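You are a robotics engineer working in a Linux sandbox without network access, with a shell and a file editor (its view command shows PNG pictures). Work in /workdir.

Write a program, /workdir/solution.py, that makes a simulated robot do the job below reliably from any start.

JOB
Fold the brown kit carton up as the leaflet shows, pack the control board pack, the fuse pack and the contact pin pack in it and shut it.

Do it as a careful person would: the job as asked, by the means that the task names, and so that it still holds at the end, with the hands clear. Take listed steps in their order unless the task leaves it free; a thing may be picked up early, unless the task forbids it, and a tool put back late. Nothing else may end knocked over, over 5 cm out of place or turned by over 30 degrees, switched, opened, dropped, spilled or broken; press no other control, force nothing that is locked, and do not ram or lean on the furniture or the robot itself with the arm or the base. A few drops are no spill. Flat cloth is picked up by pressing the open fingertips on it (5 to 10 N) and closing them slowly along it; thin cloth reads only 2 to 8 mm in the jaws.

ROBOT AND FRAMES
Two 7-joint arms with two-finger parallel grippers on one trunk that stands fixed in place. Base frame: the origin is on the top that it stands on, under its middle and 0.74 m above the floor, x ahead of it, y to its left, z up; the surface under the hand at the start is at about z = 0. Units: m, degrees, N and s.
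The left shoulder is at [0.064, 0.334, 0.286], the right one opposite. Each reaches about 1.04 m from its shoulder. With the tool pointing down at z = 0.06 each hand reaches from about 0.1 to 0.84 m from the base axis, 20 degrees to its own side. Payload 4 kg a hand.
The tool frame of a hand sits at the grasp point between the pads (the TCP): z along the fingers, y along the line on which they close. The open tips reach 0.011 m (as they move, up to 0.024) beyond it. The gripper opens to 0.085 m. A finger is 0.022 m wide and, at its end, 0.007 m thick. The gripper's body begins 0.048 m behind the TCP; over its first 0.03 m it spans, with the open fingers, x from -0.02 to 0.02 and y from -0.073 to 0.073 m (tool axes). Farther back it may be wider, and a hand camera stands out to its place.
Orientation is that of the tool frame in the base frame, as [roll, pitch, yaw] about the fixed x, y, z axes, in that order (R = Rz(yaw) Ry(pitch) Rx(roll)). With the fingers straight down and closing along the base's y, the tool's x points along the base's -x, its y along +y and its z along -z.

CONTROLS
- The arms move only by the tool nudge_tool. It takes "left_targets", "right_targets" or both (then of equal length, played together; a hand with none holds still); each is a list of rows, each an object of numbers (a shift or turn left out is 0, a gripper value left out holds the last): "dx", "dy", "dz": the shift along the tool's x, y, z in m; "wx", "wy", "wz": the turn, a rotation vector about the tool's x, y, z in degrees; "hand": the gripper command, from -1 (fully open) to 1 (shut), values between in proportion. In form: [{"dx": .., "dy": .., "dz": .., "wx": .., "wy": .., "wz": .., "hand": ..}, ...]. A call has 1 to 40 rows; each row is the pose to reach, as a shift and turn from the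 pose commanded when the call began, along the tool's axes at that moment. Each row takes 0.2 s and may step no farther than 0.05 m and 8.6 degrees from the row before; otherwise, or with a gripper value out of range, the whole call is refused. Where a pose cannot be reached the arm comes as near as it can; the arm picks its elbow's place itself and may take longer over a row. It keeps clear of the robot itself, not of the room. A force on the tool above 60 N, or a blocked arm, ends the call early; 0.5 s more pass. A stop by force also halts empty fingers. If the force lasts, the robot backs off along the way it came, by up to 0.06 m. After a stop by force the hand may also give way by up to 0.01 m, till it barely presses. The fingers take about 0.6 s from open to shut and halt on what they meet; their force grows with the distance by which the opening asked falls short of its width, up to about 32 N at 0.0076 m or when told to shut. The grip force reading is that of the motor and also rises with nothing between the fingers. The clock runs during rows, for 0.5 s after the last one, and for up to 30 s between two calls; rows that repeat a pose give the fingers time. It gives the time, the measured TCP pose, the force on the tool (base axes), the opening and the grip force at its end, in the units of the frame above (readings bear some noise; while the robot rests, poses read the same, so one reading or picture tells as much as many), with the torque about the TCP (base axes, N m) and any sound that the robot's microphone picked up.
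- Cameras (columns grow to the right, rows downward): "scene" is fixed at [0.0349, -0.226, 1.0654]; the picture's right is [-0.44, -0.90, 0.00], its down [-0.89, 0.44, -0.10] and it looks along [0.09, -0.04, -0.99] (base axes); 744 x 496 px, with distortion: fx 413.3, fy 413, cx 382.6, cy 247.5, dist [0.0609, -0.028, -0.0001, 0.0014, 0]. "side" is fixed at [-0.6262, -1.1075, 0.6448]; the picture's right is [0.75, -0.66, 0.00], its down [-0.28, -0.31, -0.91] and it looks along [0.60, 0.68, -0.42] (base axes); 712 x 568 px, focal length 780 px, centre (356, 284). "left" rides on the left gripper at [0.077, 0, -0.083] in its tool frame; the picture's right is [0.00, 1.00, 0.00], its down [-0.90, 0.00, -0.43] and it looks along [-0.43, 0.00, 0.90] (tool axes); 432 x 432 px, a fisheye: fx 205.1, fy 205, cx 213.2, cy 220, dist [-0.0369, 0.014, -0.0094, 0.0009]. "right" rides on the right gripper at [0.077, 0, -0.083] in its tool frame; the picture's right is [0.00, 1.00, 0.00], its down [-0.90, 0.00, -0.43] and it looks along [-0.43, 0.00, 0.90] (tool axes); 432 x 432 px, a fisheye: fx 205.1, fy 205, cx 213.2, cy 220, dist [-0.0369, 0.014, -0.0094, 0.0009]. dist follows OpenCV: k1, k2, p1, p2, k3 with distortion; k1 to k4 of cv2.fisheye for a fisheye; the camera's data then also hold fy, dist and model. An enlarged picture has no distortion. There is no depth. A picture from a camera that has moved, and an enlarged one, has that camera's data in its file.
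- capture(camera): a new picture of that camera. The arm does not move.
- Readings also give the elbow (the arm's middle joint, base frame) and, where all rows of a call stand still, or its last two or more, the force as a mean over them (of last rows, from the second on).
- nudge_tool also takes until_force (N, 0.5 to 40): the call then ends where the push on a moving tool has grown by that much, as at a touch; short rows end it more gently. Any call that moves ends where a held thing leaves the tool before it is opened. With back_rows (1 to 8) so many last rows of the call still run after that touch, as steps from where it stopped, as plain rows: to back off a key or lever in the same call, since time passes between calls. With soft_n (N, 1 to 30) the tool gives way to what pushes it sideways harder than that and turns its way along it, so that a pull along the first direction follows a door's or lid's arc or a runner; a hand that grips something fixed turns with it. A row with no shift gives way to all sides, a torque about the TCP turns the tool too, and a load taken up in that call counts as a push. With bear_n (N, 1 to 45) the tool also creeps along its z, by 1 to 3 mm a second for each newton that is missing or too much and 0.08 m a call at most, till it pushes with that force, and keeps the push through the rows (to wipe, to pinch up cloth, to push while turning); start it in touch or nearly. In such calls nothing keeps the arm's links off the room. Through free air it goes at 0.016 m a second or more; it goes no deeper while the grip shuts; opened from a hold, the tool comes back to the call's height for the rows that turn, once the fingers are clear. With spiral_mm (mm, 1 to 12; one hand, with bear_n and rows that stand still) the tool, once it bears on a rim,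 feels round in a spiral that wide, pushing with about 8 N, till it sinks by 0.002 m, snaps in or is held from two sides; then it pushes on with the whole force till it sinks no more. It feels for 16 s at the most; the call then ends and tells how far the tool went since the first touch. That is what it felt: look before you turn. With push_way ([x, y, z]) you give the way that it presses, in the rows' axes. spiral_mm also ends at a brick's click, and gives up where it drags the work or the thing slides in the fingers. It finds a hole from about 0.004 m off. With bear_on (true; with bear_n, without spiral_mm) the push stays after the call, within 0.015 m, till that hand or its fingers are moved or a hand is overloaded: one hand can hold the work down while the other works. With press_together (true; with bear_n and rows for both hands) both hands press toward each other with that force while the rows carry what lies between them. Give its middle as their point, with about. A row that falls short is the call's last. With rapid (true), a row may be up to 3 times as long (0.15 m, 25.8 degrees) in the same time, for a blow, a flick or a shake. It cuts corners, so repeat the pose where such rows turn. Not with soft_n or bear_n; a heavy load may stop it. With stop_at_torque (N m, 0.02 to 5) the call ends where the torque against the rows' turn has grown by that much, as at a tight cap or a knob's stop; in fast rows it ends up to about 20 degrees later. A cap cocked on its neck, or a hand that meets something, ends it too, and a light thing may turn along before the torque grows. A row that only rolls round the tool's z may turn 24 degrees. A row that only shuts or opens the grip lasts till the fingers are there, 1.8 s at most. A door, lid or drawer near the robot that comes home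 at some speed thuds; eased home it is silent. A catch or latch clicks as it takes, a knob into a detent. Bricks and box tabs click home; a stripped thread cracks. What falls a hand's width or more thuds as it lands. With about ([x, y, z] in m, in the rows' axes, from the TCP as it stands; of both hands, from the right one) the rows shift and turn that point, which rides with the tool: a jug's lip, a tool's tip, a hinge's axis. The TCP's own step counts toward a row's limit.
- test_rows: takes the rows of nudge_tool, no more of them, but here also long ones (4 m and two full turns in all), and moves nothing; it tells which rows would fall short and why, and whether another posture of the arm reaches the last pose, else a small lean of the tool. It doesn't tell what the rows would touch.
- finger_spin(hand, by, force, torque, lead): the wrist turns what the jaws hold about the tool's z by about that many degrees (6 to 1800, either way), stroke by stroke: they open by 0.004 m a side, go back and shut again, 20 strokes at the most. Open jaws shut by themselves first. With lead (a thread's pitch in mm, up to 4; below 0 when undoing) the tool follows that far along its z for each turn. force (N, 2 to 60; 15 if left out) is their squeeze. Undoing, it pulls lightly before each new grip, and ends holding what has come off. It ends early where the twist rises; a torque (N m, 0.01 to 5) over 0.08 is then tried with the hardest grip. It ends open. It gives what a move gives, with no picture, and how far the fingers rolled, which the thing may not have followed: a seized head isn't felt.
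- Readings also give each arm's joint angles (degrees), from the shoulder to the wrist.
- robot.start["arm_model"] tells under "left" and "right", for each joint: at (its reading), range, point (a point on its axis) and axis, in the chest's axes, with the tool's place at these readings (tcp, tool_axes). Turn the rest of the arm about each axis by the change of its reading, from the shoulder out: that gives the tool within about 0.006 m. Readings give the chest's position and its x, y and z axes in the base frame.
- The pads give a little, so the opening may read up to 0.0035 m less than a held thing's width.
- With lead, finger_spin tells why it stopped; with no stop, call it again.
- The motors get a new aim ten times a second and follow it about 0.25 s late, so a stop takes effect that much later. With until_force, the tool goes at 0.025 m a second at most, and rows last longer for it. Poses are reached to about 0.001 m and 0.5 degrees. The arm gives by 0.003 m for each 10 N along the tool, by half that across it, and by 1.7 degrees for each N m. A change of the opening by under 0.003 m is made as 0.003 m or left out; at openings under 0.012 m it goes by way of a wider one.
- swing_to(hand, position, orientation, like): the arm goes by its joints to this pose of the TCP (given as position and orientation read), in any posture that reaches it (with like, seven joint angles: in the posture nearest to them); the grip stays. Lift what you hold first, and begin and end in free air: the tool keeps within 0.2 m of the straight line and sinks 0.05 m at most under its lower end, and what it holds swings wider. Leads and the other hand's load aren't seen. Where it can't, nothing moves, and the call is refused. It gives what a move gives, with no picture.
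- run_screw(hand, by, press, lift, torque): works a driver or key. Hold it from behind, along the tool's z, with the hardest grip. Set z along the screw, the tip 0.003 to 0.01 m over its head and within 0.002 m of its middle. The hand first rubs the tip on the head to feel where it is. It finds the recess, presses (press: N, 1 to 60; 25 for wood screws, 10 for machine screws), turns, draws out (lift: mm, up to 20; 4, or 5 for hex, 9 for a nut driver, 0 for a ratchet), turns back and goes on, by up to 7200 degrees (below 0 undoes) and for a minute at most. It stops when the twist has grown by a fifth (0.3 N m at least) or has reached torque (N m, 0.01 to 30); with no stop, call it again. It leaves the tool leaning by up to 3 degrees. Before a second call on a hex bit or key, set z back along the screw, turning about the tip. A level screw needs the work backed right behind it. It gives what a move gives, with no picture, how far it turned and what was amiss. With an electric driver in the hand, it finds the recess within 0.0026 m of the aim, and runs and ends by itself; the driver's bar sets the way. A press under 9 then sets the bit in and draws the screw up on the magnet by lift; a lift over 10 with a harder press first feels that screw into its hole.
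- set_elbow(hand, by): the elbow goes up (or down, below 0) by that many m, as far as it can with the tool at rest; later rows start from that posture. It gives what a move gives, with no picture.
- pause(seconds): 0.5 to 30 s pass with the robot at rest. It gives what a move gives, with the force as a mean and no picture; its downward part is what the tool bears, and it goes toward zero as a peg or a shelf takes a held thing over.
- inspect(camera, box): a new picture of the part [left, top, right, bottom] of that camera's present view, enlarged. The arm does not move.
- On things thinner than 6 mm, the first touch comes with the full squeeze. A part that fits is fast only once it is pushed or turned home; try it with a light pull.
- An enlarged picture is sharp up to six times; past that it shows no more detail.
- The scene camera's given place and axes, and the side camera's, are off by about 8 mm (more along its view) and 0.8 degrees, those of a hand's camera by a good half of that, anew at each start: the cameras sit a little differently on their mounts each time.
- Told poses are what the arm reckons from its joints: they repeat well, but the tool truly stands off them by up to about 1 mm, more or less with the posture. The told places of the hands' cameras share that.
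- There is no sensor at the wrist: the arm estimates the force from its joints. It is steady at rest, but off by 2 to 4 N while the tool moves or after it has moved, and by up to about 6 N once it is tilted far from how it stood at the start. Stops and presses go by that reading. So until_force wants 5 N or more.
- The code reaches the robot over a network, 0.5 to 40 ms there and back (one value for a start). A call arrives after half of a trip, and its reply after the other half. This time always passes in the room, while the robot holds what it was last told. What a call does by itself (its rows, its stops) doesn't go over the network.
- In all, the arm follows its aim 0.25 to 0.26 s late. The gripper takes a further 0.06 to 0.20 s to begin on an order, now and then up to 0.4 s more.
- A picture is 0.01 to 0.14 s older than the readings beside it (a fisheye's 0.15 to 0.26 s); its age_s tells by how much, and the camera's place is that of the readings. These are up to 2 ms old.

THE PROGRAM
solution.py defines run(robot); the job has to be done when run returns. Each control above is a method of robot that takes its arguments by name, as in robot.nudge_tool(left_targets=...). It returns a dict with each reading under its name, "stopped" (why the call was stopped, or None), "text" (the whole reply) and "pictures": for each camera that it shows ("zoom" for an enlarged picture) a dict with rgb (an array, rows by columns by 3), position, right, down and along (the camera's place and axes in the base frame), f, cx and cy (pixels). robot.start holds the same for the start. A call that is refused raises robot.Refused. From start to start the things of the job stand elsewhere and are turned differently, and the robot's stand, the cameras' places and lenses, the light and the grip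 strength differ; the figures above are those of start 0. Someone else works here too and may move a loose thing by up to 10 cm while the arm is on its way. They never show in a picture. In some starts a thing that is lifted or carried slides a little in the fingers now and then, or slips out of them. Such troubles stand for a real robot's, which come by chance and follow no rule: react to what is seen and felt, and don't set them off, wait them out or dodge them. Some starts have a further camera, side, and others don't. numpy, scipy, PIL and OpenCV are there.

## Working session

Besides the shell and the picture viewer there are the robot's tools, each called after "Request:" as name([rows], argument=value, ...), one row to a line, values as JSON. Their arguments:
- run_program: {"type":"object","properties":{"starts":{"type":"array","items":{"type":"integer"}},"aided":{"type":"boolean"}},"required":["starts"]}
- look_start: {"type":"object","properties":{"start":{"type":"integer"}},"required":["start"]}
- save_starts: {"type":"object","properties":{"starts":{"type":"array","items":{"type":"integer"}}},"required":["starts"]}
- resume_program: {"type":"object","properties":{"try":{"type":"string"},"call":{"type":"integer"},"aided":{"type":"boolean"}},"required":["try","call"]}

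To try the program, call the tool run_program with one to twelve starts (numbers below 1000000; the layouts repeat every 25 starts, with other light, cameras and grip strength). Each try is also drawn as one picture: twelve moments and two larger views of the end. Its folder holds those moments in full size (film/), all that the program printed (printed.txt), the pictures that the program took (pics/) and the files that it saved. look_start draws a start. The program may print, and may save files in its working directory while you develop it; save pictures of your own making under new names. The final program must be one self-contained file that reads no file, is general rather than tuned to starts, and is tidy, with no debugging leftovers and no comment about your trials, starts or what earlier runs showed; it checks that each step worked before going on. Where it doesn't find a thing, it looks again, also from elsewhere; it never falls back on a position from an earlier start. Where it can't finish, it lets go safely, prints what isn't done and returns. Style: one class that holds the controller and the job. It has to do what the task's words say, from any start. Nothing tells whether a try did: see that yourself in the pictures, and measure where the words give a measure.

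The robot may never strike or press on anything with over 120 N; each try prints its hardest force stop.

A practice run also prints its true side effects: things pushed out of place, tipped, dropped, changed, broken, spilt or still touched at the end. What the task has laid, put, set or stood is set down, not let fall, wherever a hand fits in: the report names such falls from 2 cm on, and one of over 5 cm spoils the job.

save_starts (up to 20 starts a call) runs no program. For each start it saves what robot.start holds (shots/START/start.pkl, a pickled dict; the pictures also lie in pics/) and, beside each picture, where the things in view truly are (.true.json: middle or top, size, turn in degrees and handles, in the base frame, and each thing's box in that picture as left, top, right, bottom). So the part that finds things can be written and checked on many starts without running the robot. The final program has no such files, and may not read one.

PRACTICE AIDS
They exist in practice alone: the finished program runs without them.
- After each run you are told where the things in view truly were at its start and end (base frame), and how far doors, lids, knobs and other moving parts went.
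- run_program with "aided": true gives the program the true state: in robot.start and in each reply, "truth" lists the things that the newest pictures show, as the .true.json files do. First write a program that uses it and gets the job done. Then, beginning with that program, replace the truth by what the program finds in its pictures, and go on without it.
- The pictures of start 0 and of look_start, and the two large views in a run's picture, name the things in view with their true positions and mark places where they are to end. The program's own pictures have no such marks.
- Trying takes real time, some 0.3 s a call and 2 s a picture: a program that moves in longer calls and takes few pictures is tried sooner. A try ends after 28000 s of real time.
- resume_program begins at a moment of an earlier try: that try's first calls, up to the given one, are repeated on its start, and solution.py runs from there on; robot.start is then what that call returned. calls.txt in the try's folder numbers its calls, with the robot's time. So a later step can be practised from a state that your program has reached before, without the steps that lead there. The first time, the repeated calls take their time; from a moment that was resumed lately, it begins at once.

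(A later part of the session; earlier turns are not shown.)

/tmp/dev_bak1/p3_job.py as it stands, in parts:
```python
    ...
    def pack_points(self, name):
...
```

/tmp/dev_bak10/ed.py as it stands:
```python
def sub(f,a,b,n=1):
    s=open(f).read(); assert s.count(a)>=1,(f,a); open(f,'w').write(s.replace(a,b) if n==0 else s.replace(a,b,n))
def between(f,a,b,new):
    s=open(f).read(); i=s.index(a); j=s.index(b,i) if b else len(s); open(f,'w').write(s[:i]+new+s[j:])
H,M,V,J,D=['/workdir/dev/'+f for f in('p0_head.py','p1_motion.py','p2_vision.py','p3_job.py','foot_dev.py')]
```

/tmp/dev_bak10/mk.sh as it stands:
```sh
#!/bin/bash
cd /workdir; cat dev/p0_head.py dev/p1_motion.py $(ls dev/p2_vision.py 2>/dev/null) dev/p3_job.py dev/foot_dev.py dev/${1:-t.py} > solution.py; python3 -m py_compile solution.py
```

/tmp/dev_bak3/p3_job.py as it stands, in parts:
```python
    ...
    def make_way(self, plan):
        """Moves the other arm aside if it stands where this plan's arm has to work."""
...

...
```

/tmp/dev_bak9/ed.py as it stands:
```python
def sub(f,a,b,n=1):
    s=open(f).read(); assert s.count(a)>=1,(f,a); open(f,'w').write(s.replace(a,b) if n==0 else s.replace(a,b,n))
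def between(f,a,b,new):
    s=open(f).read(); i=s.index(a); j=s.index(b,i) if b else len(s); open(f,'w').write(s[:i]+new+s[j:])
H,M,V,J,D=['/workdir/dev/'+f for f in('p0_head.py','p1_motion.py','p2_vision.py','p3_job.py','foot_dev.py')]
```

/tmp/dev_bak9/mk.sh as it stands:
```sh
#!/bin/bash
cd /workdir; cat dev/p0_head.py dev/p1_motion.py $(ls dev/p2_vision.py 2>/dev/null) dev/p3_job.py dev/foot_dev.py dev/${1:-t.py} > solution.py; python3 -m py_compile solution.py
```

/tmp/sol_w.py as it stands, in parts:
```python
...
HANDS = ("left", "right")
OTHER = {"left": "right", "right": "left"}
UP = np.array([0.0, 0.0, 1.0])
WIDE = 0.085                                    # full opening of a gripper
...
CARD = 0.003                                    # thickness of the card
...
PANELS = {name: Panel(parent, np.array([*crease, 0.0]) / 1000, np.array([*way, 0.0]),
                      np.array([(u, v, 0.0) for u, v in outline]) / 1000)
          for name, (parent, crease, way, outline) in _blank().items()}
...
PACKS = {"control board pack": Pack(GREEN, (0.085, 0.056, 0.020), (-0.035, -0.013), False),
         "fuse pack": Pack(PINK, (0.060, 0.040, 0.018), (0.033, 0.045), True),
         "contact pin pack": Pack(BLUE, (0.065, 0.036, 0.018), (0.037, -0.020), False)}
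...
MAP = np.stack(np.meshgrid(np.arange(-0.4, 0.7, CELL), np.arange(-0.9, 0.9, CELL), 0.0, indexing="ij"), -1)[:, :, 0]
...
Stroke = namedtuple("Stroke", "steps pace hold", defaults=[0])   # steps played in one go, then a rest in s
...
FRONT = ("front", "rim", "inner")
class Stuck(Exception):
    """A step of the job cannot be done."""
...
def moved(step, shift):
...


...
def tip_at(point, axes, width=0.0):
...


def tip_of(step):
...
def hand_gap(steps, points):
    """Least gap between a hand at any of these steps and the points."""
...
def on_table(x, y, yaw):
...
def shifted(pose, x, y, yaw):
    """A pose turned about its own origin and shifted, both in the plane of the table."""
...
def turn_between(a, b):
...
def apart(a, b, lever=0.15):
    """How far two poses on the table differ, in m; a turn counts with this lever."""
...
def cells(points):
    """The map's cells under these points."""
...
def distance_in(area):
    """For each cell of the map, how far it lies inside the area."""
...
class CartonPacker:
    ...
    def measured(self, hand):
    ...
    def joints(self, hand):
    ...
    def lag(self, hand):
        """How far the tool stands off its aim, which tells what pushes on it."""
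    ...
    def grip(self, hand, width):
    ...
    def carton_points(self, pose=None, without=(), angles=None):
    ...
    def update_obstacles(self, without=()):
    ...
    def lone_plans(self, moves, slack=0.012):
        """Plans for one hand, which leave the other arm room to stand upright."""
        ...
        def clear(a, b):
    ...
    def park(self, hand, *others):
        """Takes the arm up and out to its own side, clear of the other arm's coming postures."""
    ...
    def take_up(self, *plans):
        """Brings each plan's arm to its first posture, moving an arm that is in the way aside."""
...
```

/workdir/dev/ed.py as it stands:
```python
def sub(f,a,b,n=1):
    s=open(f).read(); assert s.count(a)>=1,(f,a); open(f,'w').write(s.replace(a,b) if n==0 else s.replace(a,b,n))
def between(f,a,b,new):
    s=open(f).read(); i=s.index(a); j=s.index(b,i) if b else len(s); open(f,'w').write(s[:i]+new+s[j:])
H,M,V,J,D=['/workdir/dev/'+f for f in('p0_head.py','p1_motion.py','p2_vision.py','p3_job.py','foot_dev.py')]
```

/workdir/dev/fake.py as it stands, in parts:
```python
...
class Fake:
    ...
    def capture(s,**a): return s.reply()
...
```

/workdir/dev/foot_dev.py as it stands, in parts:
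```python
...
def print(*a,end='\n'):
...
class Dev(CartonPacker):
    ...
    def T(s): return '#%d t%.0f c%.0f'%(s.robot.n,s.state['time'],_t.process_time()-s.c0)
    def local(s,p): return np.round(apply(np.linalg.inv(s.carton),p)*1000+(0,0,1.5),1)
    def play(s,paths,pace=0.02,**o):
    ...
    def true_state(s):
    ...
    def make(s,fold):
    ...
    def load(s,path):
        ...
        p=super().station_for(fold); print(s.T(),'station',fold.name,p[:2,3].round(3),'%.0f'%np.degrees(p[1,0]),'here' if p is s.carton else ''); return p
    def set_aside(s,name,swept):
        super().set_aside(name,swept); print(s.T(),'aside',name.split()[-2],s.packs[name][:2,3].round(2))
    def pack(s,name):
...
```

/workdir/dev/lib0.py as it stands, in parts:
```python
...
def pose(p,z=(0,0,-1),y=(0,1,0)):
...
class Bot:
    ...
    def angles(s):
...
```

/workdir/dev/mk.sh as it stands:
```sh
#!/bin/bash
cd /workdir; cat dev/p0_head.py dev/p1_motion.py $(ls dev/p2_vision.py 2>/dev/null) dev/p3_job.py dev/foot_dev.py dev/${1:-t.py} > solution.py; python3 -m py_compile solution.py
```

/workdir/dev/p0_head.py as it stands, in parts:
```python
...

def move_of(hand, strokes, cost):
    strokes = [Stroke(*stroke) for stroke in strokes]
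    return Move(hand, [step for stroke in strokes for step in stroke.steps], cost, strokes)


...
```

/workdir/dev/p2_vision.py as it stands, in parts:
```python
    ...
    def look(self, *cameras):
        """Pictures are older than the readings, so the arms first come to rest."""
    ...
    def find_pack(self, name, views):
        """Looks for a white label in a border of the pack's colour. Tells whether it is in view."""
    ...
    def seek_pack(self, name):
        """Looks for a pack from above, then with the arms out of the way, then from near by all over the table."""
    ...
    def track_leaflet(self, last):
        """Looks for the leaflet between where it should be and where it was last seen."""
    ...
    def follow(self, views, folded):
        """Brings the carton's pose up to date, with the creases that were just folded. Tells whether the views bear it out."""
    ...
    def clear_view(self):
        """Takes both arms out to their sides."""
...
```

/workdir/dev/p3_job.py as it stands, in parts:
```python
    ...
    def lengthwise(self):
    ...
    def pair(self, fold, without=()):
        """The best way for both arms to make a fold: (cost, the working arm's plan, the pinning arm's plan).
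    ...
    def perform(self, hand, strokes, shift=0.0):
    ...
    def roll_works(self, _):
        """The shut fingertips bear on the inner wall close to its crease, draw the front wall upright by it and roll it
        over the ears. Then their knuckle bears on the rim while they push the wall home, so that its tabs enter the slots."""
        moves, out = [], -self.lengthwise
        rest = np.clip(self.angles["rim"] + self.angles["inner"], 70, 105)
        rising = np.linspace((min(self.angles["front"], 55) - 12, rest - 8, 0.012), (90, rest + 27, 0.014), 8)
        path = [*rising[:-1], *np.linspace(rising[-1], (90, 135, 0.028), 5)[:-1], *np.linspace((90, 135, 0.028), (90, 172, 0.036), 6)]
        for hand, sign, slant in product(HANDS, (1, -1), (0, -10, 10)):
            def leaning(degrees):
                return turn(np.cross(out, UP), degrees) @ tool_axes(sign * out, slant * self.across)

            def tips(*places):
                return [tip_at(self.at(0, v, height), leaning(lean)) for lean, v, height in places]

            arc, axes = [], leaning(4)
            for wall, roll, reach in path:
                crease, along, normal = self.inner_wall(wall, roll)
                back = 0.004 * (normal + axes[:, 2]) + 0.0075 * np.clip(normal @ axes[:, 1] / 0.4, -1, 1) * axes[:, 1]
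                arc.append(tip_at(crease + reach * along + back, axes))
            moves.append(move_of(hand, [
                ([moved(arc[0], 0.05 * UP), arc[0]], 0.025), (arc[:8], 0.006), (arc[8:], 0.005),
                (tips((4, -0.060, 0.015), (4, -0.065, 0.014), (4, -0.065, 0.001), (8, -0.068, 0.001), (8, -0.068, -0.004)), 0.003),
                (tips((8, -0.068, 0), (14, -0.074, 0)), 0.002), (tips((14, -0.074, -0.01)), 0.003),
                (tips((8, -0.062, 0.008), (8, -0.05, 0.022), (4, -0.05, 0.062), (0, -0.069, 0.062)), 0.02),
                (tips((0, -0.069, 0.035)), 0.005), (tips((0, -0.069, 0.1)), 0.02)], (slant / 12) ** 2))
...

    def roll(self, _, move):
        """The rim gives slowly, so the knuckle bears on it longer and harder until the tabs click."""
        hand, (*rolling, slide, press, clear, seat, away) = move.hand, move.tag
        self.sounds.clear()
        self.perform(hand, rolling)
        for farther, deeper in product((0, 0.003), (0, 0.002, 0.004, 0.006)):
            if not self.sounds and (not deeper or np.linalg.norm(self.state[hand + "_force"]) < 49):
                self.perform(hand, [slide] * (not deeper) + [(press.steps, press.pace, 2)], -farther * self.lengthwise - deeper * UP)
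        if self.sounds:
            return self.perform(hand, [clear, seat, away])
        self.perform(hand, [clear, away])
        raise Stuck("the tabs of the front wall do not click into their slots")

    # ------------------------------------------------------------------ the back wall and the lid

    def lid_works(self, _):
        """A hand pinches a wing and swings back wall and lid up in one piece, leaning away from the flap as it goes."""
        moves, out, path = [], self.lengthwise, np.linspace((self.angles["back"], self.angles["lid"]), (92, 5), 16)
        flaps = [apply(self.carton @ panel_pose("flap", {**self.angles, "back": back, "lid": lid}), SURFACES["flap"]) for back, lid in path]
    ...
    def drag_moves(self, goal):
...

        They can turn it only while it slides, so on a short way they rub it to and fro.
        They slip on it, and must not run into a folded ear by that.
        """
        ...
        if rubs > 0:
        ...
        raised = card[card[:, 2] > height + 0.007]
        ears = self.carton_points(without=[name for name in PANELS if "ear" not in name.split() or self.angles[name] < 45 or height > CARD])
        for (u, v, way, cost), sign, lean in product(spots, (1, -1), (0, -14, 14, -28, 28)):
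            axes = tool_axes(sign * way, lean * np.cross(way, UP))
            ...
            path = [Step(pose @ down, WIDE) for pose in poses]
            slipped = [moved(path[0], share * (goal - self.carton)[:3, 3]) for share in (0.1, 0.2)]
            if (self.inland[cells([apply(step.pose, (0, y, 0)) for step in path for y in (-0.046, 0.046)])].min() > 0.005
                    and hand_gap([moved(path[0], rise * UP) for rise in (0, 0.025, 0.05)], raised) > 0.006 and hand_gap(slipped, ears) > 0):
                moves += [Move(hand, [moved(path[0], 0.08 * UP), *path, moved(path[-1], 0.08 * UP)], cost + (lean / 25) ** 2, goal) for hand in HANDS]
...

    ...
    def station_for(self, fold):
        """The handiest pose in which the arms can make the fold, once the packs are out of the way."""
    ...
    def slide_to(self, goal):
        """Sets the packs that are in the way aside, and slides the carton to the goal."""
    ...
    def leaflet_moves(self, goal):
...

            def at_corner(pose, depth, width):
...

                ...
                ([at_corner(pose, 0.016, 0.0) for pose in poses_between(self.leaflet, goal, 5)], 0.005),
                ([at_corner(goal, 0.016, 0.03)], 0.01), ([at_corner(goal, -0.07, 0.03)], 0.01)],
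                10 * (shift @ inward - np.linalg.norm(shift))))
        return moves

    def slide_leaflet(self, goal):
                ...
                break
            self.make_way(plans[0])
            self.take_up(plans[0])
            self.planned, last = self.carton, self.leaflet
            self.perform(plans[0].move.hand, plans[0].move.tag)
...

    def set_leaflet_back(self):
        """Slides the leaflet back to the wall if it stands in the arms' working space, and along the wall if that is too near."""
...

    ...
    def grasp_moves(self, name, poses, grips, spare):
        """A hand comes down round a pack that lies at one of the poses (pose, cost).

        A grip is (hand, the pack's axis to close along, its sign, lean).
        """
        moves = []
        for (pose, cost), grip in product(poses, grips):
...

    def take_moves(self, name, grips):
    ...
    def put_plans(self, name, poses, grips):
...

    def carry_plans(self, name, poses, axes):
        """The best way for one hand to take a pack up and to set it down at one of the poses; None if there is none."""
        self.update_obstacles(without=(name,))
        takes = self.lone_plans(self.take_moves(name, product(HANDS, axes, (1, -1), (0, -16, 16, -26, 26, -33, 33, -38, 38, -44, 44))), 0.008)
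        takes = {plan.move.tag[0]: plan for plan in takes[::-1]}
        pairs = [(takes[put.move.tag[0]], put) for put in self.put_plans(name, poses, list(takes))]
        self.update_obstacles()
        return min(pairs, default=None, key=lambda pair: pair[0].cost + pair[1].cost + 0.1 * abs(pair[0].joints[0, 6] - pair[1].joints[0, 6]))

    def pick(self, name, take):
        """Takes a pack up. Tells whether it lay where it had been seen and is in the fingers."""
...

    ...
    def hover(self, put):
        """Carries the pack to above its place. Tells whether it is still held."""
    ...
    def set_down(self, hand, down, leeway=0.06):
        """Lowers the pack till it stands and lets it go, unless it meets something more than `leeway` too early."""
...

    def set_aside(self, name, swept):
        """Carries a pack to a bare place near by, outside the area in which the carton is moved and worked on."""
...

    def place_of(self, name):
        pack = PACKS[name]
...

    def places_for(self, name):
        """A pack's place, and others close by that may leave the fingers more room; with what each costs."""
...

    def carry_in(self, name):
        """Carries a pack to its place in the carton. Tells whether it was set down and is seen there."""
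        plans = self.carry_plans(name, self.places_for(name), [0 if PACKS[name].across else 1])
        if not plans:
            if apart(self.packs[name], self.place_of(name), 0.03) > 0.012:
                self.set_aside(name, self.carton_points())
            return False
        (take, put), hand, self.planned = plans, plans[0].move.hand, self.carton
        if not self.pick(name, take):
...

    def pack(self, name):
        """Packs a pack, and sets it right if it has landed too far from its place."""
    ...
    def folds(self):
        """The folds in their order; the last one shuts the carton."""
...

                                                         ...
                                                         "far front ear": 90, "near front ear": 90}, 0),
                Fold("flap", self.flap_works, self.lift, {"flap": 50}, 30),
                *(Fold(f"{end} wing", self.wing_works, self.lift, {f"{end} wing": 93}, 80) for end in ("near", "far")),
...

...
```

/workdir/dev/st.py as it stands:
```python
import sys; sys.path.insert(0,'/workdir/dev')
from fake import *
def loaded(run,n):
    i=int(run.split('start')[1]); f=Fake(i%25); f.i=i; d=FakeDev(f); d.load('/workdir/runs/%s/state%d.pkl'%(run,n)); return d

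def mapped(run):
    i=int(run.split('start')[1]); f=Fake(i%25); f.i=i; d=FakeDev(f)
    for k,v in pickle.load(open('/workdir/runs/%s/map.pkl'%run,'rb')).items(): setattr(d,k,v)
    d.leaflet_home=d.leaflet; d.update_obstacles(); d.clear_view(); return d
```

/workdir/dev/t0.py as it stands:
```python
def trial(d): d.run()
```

```bash
cd /workdir/dev; cat > /tmp/e.py <<'EOF'
from ed import *
# drags
sub(J,'They slip on it, and must not run into a folded ear by that.','They slip on it, and must not run into a folded ear, wing or flap by that.')
sub(J,'''        ears = self.carton_points(without=[name for name in PANELS if "ear" not in name.split() or self.angles[name] < 45 or height > CARD])
''','''        loose = [name for name in PANELS if name.split()[-1] in ("ear", "wing", "flap") and self.angles[name] > 30 and height == CARD]
        loose = self.carton_points(without=[name for name in PANELS if name not in loose])
''')
sub(J,'hand_gap(slipped, ears) > 0','hand_gap(slipped, loose) > 0')
sub(J,'for share in (0.1, 0.2)]','for share in (0.1, 0.25)]')
sub(J,'{"flap": 50}, 30)','{"flap": 50}, 38)')
# leaflet
between(J,'''            self.make_way(plans[0])
            self.take_up(plans[0])
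            self.planned, last''','''    def set_leaflet_back''','''            hand, (*sliding, let_go, away) = plans[0].move.hand, plans[0].move.tag
            self.park(OTHER[hand], plans[0].balls)
            self.take_up(plans[0])
            last = self.leaflet
            if all(self.play({hand: stroke.steps}, stroke.pace) for stroke in sliding):
                self.leaflet = goal
            self.grip(hand, let_go.steps[0].width)
            self.play({hand: [moved(self.aim[hand], tip_of(away.steps[0]) - tip_of(let_go.steps[0]))]}, away.pace)
            self.update_obstacles()
            self.track_leaflet(last, goal)

''')
sub(J,'''            last = self.leaflet
            if all(self.play({hand: stroke.steps}, stroke.pace) for stroke in sliding):
                self.leaflet = goal
            self.grip(hand, let_go.steps[0].width)
            self.play({hand: [moved(self.aim[hand], tip_of(away.steps[0]) - tip_of(let_go.steps[0]))]}, away.pace)
            self.update_obstacles()
            self.track_leaflet(last, goal)
''','''            last = self.leaflet
            if self.play({hand: reach.steps}, reach.pace) and self.play({hand: pinch.steps}, pinch.pace):
                self.play({hand: slide.steps}, slide.pace)
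                self.leaflet = shifted(last, *(tip_of(self.aim[hand]) - tip_of(pinch.steps[0]))[:2], turn_between(pinch.steps[0].pose, self.aim[hand].pose))
            self.grip(hand, 0.03)
            self.play({hand: [moved(self.aim[hand], -0.086 * self.aim[hand].pose[:3, 2])]}, 0.01)
            self.update_obstacles()
            self.track_leaflet(last)
''')
sub(J,'hand, (*sliding, let_go, away) = plans[0].move.hand, plans[0].move.tag','hand, (reach, pinch, slide, _) = plans[0].move.hand, plans[0].move.tag')
sub(J,'''                ([at_corner(goal, 0.016, 0.03)], 0.01), ([at_corner(goal, -0.07, 0.03)], 0.01)],
                10 * (shift''','''                ([at_corner(goal, -0.07, 0.03)], 0.01)], 10 * (shift''')
# packs
between(J,'    def carry_plans(','    def pick(','''    def carry_plans(self, name, poses, axes):
        """The best way for one hand to take a pack up and to set it down at one of the poses; None if there is none."""
        self.update_obstacles(without=(name,))
        takes = {plan.move.tag[0]: plan for plan in self.lone_plans(self.take_moves(name, grips_along(axes)), 0.008)[::-1]}
        pairs = [(takes[put.move.tag[0]], put) for put in self.put_plans(name, poses, list(takes))]
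        self.update_obstacles()
        return min(pairs, default=None, key=lambda pair: pair[0].cost + pair[1].cost + 0.1 * abs(pair[0].joints[0, 6] - pair[1].joints[0, 6]))

''')
between(J,'    def set_aside(','    def place_of(','''    def bare_places(self, name, swept, for_good):
        """Poses (pose, cost) for a pack on bare table off the swept points, in batches, the best first.

        If it is to stay there, they lie outside the area in which the carton is moved and worked on.
        """
        across, along = MAP[..., 0], MAP[..., 1] * np.sign(self.lengthwise[1])
        unused = ~((across > 0.03) & (across < 0.43) & (along > -0.38) & (along < 0.32) & for_good)
        unused[cells(np.concatenate([swept, *(self.pack_points(other) for other in self.packs if other != name)]))] = False
        room = np.minimum(np.minimum(self.open, self.inland) + 0.015, distance_in(unused))[::6, ::6]
        spots = MAP[::6, ::6][room > 0.065]
        to_arm = np.min([np.linalg.norm(spots[:, :2] - arm["points"][0, :2], axis=1) for arm in self.arms.values()], axis=0)
        costs = (2 * np.linalg.norm(spots - self.packs[name][:3, 3], axis=1) + 40 * np.clip(0.09 - room[room > 0.065], 0, None)
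                 + 30 * np.clip(0.26 - to_arm, 0, None) + 20 * np.clip(np.abs(spots[:, 0] - 0.22) - 0.13, 0, None))
        costs += 20 * np.clip(0.4 - np.abs(spots[:, 1]), 0, None) + 1.2 * (spots @ self.lengthwise > 0) if for_good else 4 * np.abs(spots[:, 1])
        return ([(on_table(*spots[k, :2], yaw), costs[k]) for k in batch for yaw in (0, 90)]
                for batch in np.array_split(np.argsort(costs), 1 + len(costs) // 12))

    def set_aside(self, name, swept, next_grips=()):
        """Carries a pack to a bare place off the swept points: for good, or to where one of the next grips can take it over."""
        def ways_to(poses):
            if next_grips:
                self.update_obstacles(without=(name,))
                takes = self.lone_plans(self.grasp_moves(name, poses, next_grips, 0.03), 0.004)
                poses = list({id(plan.move.tag[1]): (plan.move.tag[1], plan.cost) for plan in takes[::-1]}.values())
            return poses and self.carry_plans(name, poses, [axis for axis in (0, 1) if PACKS[name].size[axis] < WIDE - 0.015])

        for _ in range(4):
            plans = next(filter(None, map(ways_to, self.bare_places(name, swept, not next_grips))), None)
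            if not plans:
                raise Stuck(f"no hand can set the {name} aside")
            take, put = plans
            if self.pick(name, take) and self.hover(put):
                self.set_down(put.move.hand, put.move.steps[-1])
                self.packs[name] = put.move.tag[1]
                if self.find_pack(name, self.look(put.move.hand)):
                    return self.update_obstacles()
            self.seek_pack(name)
        raise Stuck(f"the {name} cannot be set aside")

''')
sub(J,'''        plans = self.carry_plans(name, self.places_for(name), [0 if PACKS[name].across else 1])
        if not plans:
            if apart(self.packs[name], self.place_of(name), 0.03) > 0.012:
                self.set_aside(name, self.carton_points())
            return False
''','''        axes = [0 if PACKS[name].across else 1]
        plans = self.carry_plans(name, self.places_for(name), axes)
        if not plans:
            if apart(self.packs[name], self.place_of(name), 0.03) > 0.012:
                self.bring_in_reach(name, axes)
            return False
''')
sub(J,'''    def carry_in(self, name):''','''    def bring_in_reach(self, name, axes):
        """Moves a pack to where a hand that reaches its place can take it; or the carton, if no hand reaches that place."""
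        self.update_obstacles(without=(name,))
        grips = list(dict.fromkeys(put.move.tag[0] for put in self.put_plans(name, self.places_for(name), grips_along(axes))))
        self.update_obstacles()
        if grips:
            self.set_aside(name, self.carton_points(), grips[:6])
        else:
            self.slide_to(self.station_for(self.folds()[-1]))

    def carry_in(self, name):''')
sub(H,'''def move_of(''','''def grips_along(axes):
    """Grips on a pack: the hand, the pack's axis to close along, its sign, and the lean of the wrist."""
    return list(product(HANDS, axes, (1, -1), (0, -16, 16, -26, 26, -33, 33, -38, 38, -44, 44)))


def move_of(''')
sub(J,'''        """A hand comes down round a pack that lies at one of the poses (pose, cost).

        A grip is (hand, the pack's axis to close along, its sign, lean).
        """
''','''        """A hand comes down round a pack that lies at one of the poses (pose, cost)."""
''')
sub(D,'def set_aside(s,name,swept):\n        super().set_aside(name,swept);','def set_aside(s,name,swept,g=()):\n        super().set_aside(name,swept,g);')
EOF
PYTHONPATH=. python3 /tmp/e.py; ./mk.sh t0.py; export OMP_NUM_THREADS=1 OPENBLAS_NUM_THREADS=1; sed -n '/def leaflet_moves/,/def set_leaflet_back/p' p3_job.py
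cat > /tmp/t8.py <<'EOF'
import sys; sys.path.insert(0,'/workdir/dev')
from st import *
import time
for run,n in(('079_start81',777),('079_start64',642)):
    d=loaded(run,n); d.aim={h:d.measured(h) for h in HANDS}; d.clear_view()
    for name in('fuse pack','contact pin pack'): d.pack(name)
EOF
python3 /tmp/t8.py 2>&1 | tail
```

```text
    def leaflet_moves(self, goal):
        """A hand pinches the top corner on its own side, with its wrist out to that side and off the wall, and slides the leaflet."""
        moves, down = [], unit(LEAFLET[1] - LEAFLET[2])
        for (hand, corner), sign, degrees in product(zip(HANDS, LEAFLET[2:]), (1, -1), (45, 65, 85)):
            inward = unit(corner * (0, -1, 0))
            closing = np.cross(down, inward)
            along = turn(closing, degrees) @ down
            axes = np.column_stack([np.cross(sign * closing, along), sign * closing, along])

            def at_corner(pose, depth, width):
                return Step(pose @ tip_at(corner + 0.014 * (down + inward) + depth * along, axes).pose, width)

            shift = apply(np.linalg.inv(self.leaflet) @ goal, corner) - corner
            moves.append(move_of(hand, [
                ([at_corner(self.leaflet, depth, 0.04) for depth in (-0.07, 0.016)], 0.01), ([at_corner(self.leaflet, 0.016, 0.0)], 0.01),
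                ([at_corner(pose, 0.016, 0.0) for pose in poses_between(self.leaflet, goal, 5)], 0.005),
                ([at_corner(goal, -0.07, 0.03)], 0.01)], 10 * (shift @ inward - np.linalg.norm(shift))))
        return moves

    def slide_leaflet(self, goal):
        """Slides the leaflet toward the goal, in several pulls if a hand cannot follow all the way."""
        self.unpin()
        for _ in range(4):
            self.update_obstacles(without=("leaflet",))
            plans = next(filter(None, (self.plans(self.leaflet_moves(toward(self.leaflet, goal, share))) for share in (1, 0.8, 0.6, 0.4))), None)
            self.update_obstacles()
            if not plans or apart(self.leaflet, goal, 0.21) < 0.024:
                break
            hand, (reach, pinch, slide, _) = plans[0].move.hand, plans[0].move.tag
            self.park(OTHER[hand], plans[0].balls)
            self.take_up(plans[0])
            last = self.leaflet
            if self.play({hand: reach.steps}, reach.pace) and self.play({hand: pinch.steps}, pinch.pace):
                self.play({hand: slide.steps}, slide.pace)
                self.leaflet = shifted(last, *(tip_of(self.aim[hand]) - tip_of(pinch.steps[0]))[:2], turn_between(pinch.steps[0].pose, self.aim[hand].pose))
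            self.grip(hand, 0.03)
            self.play({hand: [moved(self.aim[hand], -0.086 * self.aim[hand].pose[:3, 2])]}, 0.01)
            self.update_obstacles()
            self.track_leaflet(last)

    def set_leaflet_back(self):
#19 t23 c6 aside fuse [0.2  0.03]
#35 t46 c6 packed fuse [33. 45.]
#51 t67 c10 packed pin [ 37. -20.]
#19 t22 c4 aside fuse [ 0.26 -0.03]
#36 t44 c5 packed fuse [33. 45.]
#53 t65 c8 packed pin [ 37. -20.]
```

```bash
cd /workdir/dev; cat > /tmp/e.py <<'EOF'
from ed import *
sub(J,'''shifted(last, *(tip_of(self.aim[hand]) - tip_of(pinch.steps[0]))[:2], turn_between(pinch.steps[0].pose, self.aim[hand].pose))''','''self.aim[hand].pose @ np.linalg.inv(pinch.steps[0].pose) @ last''')
sub(J,'''                arc.append(tip_at(crease + reach * along + back, axes))
            moves.append(move_of(hand, [
                ([moved(arc[0], 0.05 * UP), arc[0]], 0.025), (arc[:8], 0.006), (arc[8:], 0.005),''','''                arc.append(tip_at(crease + reach * along + back, axes))
            if self.angles["rim"] > 25:          # rolled before, the inner wall lies too flat to draw the front wall up by it
                arc[:8] = tips((4, -0.132, 0.026), (4, -0.114, 0.033), (4, -0.1, 0.038), (4, -0.0885, 0.04),
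                               (4, -0.0875, 0.046), (4, -0.083, 0.0505), (4, -0.071, 0.052), (4, -0.054, 0.046))
            moves.append(move_of(hand, [
                ([moved(arc[0], 0.06 * UP), arc[0]], 0.025), (arc[:8], 0.006), (arc[8:], 0.005),''')
between(J,'    def roll(self, _, move):','    # ------------------------------------------------------------------ the back wall','''    def roll(self, _, move):
        """The rim gives slowly, so the knuckle bears on it longer and harder until the tabs click. The carton may creep meanwhile."""
        hand, (*rolling, slide, press, clear, seat, away) = move.hand, move.tag
        self.sounds.clear()
        self.perform(hand, rolling)
        self.angles = {**self.angles, "front": 90, "rim": 70, "inner": 100}
        for farther, deeper in product((0, 0.001, 0.003, 0.006), (0, 0.002, 0.004)):
            if farther and not deeper and not self.sounds:
                self.follow(self.look(*HANDS), ())
            if not self.sounds and (not deeper or np.linalg.norm(self.state[hand + "_force"]) < 49):
                self.perform(hand, [slide] * (not deeper) + [(press.steps, press.pace, 2)], -farther * self.lengthwise - deeper * UP)
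        if self.sounds:
            return self.perform(hand, [clear, seat, away])
        self.perform(hand, [clear, away])
        self.angles = {**self.angles, "front": 48, "rim": 38, "inner": 72}
        raise Stuck("the tabs of the front wall do not click into their slots")

''')
EOF
PYTHONPATH=. python3 /tmp/e.py; cat > t4.py <<'EOF'
def trial(d):
    d.load('/workdir/runs/079_start79/state470.pkl')
    old=d.do
    def do(hand,stroke,shift=0.0):
        n=2 if len(stroke.steps)>3 and stroke.pace<0.01 else 9
        parts=[stroke.steps[k:k+n] for k in range(0,len(stroke.steps),n)]
        for k,p in enumerate(parts):
            CartonPacker.do(d,hand,Stroke(p,stroke.pace,stroke.hold if k==len(parts)-1 else 0),shift)
            o=OTHER[hand]; d.robot.capture(camera=o); d.seen=dict(d.robot.fresh); d.robot.capture(camera=hand); d.seen.update(d.robot.fresh); pose,ang=d.true_state()
            L=lambda h:np.round(d.carton[:3,:3].T@d.lag(h)*1000,1)
            print('w',d.local(tip_of(d.measured(hand))),'lag',L(hand),'F',np.round(d.carton[:3,:3].T@d.state[hand+'_force'],0),'pin',L(o),'at',d.local(pose[:3,3])[:2],[round(ang.get(x,999)) for x in FRONT])
    if SPLIT: d.do=do
    d.loud=not SPLIT
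    d.make(d.folds()[9])
SPLIT=False
EOF
python3 - <<'EOF'
import re
s=open('/workdir/dev/t4.py').read()
s=s.replace("n=2 if len(stroke.steps)>3 and stroke.pace<0.01 else 9","n=2 if d.setbacks and len(stroke.steps)>3 and stroke.pace<0.01 else 99").replace("SPLIT=False","SPLIT=True")
open('/workdir/dev/t4.py','w').write(s)
EOF
./mk.sh t4.py
```

```text
(no output)
```

Request:
resume_program(try="079_start79", call=470, aided=true)

```text
start 79: the program ran to its end; ended at 838 s after 100 calls; force stops 0; side effects: kit lid is still touched; picture: runs/080_start79/film.png
truly, at the start (base frame, m): brown kit carton middle [0.196, 0.115, 0.002], turned -168.0 degrees; control board pack middle [0.173, -0.288, 0.01], turned 99.0 degrees; brown kit carton inside top [0.196, 0.114, 0.003], turned -168.0 degrees; fuse pack middle [0.02, -0.162, 0.009], turned -122.0 degrees; contact pin pack middle [0.188, 0.455, 0.009], turned 101.0 degrees; leaflet middle [0.468, 0.193, 0.133], turned -94.0 degrees; brown kit carton left lid wing middle [0.341, -0.057, 0.002], turned to 0.0 degrees (shut 90.0, open 0.0); brown kit carton left back ear middle [0.33, 0.042, 0.002], turned to 0.0 degrees (shut 90.0, open 0.0); brown kit carton left side middle [0.309, 0.14, 0.002], turned to 0.0 degrees (shut 90.0, open 0.0); brown kit carton lid middle [0.238, -0.076, 0.002], turned to 0.0 degrees (shut 90.0, open 0.0); brown kit carton back wall middle [0.218, 0.017, 0.002], turned to -0.0 degrees (shut 90.0, open 0.0); brown kit carton lid flap middle [0.257, -0.165, 0.002], turned to 0.0 degrees (shut 90.0, open 0.0); brown kit carton left front ear middle [0.287, 0.24, 0.002], turned to -0.0 degrees (shut 90.0, open 0.0); tape dispenser middle [0.53, -0.33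, 0.036], turned -80.0 degrees; brown kit carton right lid wing middle [0.136, -0.102, 0.002], turned to 0.0 degrees (shut 90.0, open 0.0); brown kit carton inner wall middle [0.163, 0.267, 0.002], turned to 0.0 degrees (shut 90.0, open 0.0)
truly, at the end (base frame, m): brown kit carton middle [0.246, 0.086, 0.002], turned -179.0 degrees; control board pack middle [0.109, 0.66, 0.01], turned 180.0 degrees; brown kit carton inside top [0.246, 0.085, 0.003], turned -179.0 degrees; fuse pack middle [0.229, 0.6, 0.009], turned 0.0 degrees; contact pin pack middle [0.188, 0.455, 0.009], turned 101.0 degrees; brown kit carton lid middle [0.25, -0.11, 0.001], turned to 1.2 degrees (shut 90.0, open 0.0); brown kit carton back wall middle [0.248, -0.014, 0.002], turned to -1.4 degrees (shut 90.0, open 0.0); brown kit carton wall top middle [0.245, 0.16, 0.05], turned to 89.7 degrees (shut 90.0, open 0.0); brown kit carton inner wall middle [0.245, 0.156, 0.026], turned to 89.5 degrees (shut 90.0, open 0.0); brown kit carton front wall middle [0.245, 0.163, 0.026], turned to 89.4 degrees (shut 90.0, open 0.0); brown kit carton left back ear middle [0.312, 0.012, 0.027], turned to 84.0 degrees (shut 90.0, open 0.0); brown kit carton left front ear middle [0.307, 0.161, 0.026], turned to 89.6 degrees (shut 90.0, open 0.0); brown kit carton left lid wing middle [0.355, -0.111, 0.002], turned to 0.6 degrees (shut 90.0, open 0.0); brown kit carton right lid wing middle [0.144, -0.115, 0.002], turned to 0.7 degrees (shut 90.0, open 0.0); brown kit carton right back ear middle [0.132, -0.016, 0.003], turned to 0.8 degrees (shut 90.0, open 0.0); brown kit carton lid flap middle [0.251, -0.201, 0.002], turned to 0.0 degrees (shut 90.0, open 0.0)
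truly, parts that move: brown kit carton left lid wing turns from 90 (shut) to 0 (open) degrees: 0 at the start, 0 to 0.8 on the way, 0.6 at the end; brown kit carton left back ear turns from 90 (shut) to 0 (open) degrees: 0 at the start, -65.6 to 146.1 on the way, 84 at the end; brown kit carton left side turns from 90 (shut) to 0 (open) degrees: 0 at the start, 0 to 156.9 on the way, 89.1 at the end; brown kit carton lid turns from 90 (shut) to 0 (open) degrees: 0 at the start, -0.2 to 6 on the way, 1.2 at the end; brown kit carton back wall turns from 90 (shut) to 0 (open) degrees: -0 at the start, -7.9 to 0.3 on the way, -1.4 at the end; brown kit carton lid flap turns from 90 (shut) to 0 (open) degrees: 0 at the start, 0 to 0 on the way, 0 at the end; brown kit carton left front ear turns from 90 (shut) to 0 (open) degrees: -0 at the start, -65.6 to 144.1 on the way, 89.6 at the end; brown kit carton right lid wing turns from 90 (shut) to 0 (open) degrees: 0 at the start, 0 to 0.9 on the way, 0.7 at the end
```

```bash
cd /workdir; D=$(ls -d runs/080*); cat $D/log.txt | sed 's/  */ /g' | cut -c1-170
```

```text
#1 t741 c2 == rim l -0.2 -0.1 v c1.7 pin 0.00,0.15 0.0 0.0 v c2.2
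#19 t775 c3 BADVISION moved6 [0.242 0.075] 1 err [ 0.7 -0.8] 0.1 {'near back ear': (85, 1)} 
#26 t781 c4 BADVISION track [0.242 0.075] 1 err [ 0.4 -1. ] 0.3 {'near back ear': (85, 1)} 
w [ -1.1 -131.3 42.3] lag [-0.4 0.1 -0.7] F [-2. -1. 3.] pin [ 0.5 -0.5 13.7] at [-0.4 -1. ] [50, 7, 67]
w [ -0.4 -56.2 55.6] lag [0.2 1.3 1.5] F [-1. -1. 4.] pin [ 0.5 -0.5 13.7] at [-0.4 -1. ] [91, 13, 91]
w [ 0.7 -48.5 16. ] lag [1.2 4.8 2.6] F [-0. 6. 9.] pin [ 0.5 -0.6 13.7] at [-0.4 -1. ] [90, 33, 126]
w [ 2.1 -60.4 9.1] lag [ 1.6 7.9 13.1] F [-4. 11. 37.] pin [ 1.5 -4.1 13.9] at [ 0.4 -5. ] [90, 70, 105]
w [ 2.1 -62.8 7.2] lag [ 1.8 11.1 7.3] F [-4. 17. 18.] pin [ 1.5 -4.2 13.9] at [ 0.4 -5. ] [90, 70, 108]
w [ 2.6 -63.2 6.5] lag [ 2.1 10.9 16.6] F [-4. 15. 44.] pin [ 1.5 -4.3 13.9] at [ 0.6 -5. ] [90, 70, 109]
w [ 2.7 -63.4 6.3] lag [ 2.2 10.8 18.4] F [-5. 15. 50.] pin [ 1.5 -4.4 13.9] at [ 0.7 -5.4] [90, 70, 109]
w [ 3.2 -61. 6.8] lag [ 2.6 13.9 7. ] F [-2. 22. 16.] pin [ 2. -6.2 13.8] at [ 1. -3.1] [90, 70, 108]
w [ 3.6 -61.6 6.5] lag [ 2.8 13.6 16.6] F [-4. 21. 43.] pin [ 2.1 -6.5 13.8] at [ 1. -3.4] [90, 70, 108]
w [ 3.7 -61.7 6.4] lag [ 3. 13.5 18.5] F [-3. 18. 50.] pin [ 2.1 -6.6 13.8] at [ 1. -3.6] [90, 70, 109]
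w [ 3.2 -62.1 6.9] lag [ 2.6 14.7 7.1] F [-6. 25. 17.] pin [ 3.1 -9.3 13.9] at [ 0.6 -3.9] [90, 70, 108]
w [ 3.5 -62.5 6.6] lag [ 2.8 14.6 16.7] F [-5. 21. 44.] pin [ 3.2 -9.4 13.9] at [ 0.6 -3.9] [90, 70, 109]
w [ 3.4 -62.5 7. ] lag [ 2.8 17.3 7.2] F [-5. 28. 17.] pin [ 4.5 -13. 14. ] at [ 0.6 -4.2] [90, 70, 109]
 #84 pause ['heard: click, click']
w [ 3.5 -63.6 5.4] lag [ 2.9 16.6 15.5] F [-6. 26. 42.] pin [ 4.5 -13.3 14. ] at [ 0.9 -4.4] [89, 80, 100]
w [ -0. -69. 62.3] lag [-0.1 0. 0.3] F [-0. 1. 2.] pin [ 4.3 -10. 14.1] at [ 0.1 -1.8] [89, 80, 99]
w [ 1.7 -64.2 46.8] lag [ 1.5 4.7 11.9] F [-4. 7. 34.] pin [ 4.3 -9.9 14.1] at [ 0.1 -1.5] [89, 89, 92]
w [ 0.1 -69.3 99.6] lag [ 0.1 -0.4 -0.4] F [-1. 1. 1.] pin [ 4.3 -9.9 14.1] at [ 0.2 -1.5] [89, 90, 90]
#99 t838 c5 BADVISION track [0.246 0.086] 1 err [ 1.2 -0.7] 0.1 {'front': (90, 89), 'rim': (85, 90), 'inner': (95, 90), 'near back ear': (85, 1)} 
#100 t838 c5 END
```

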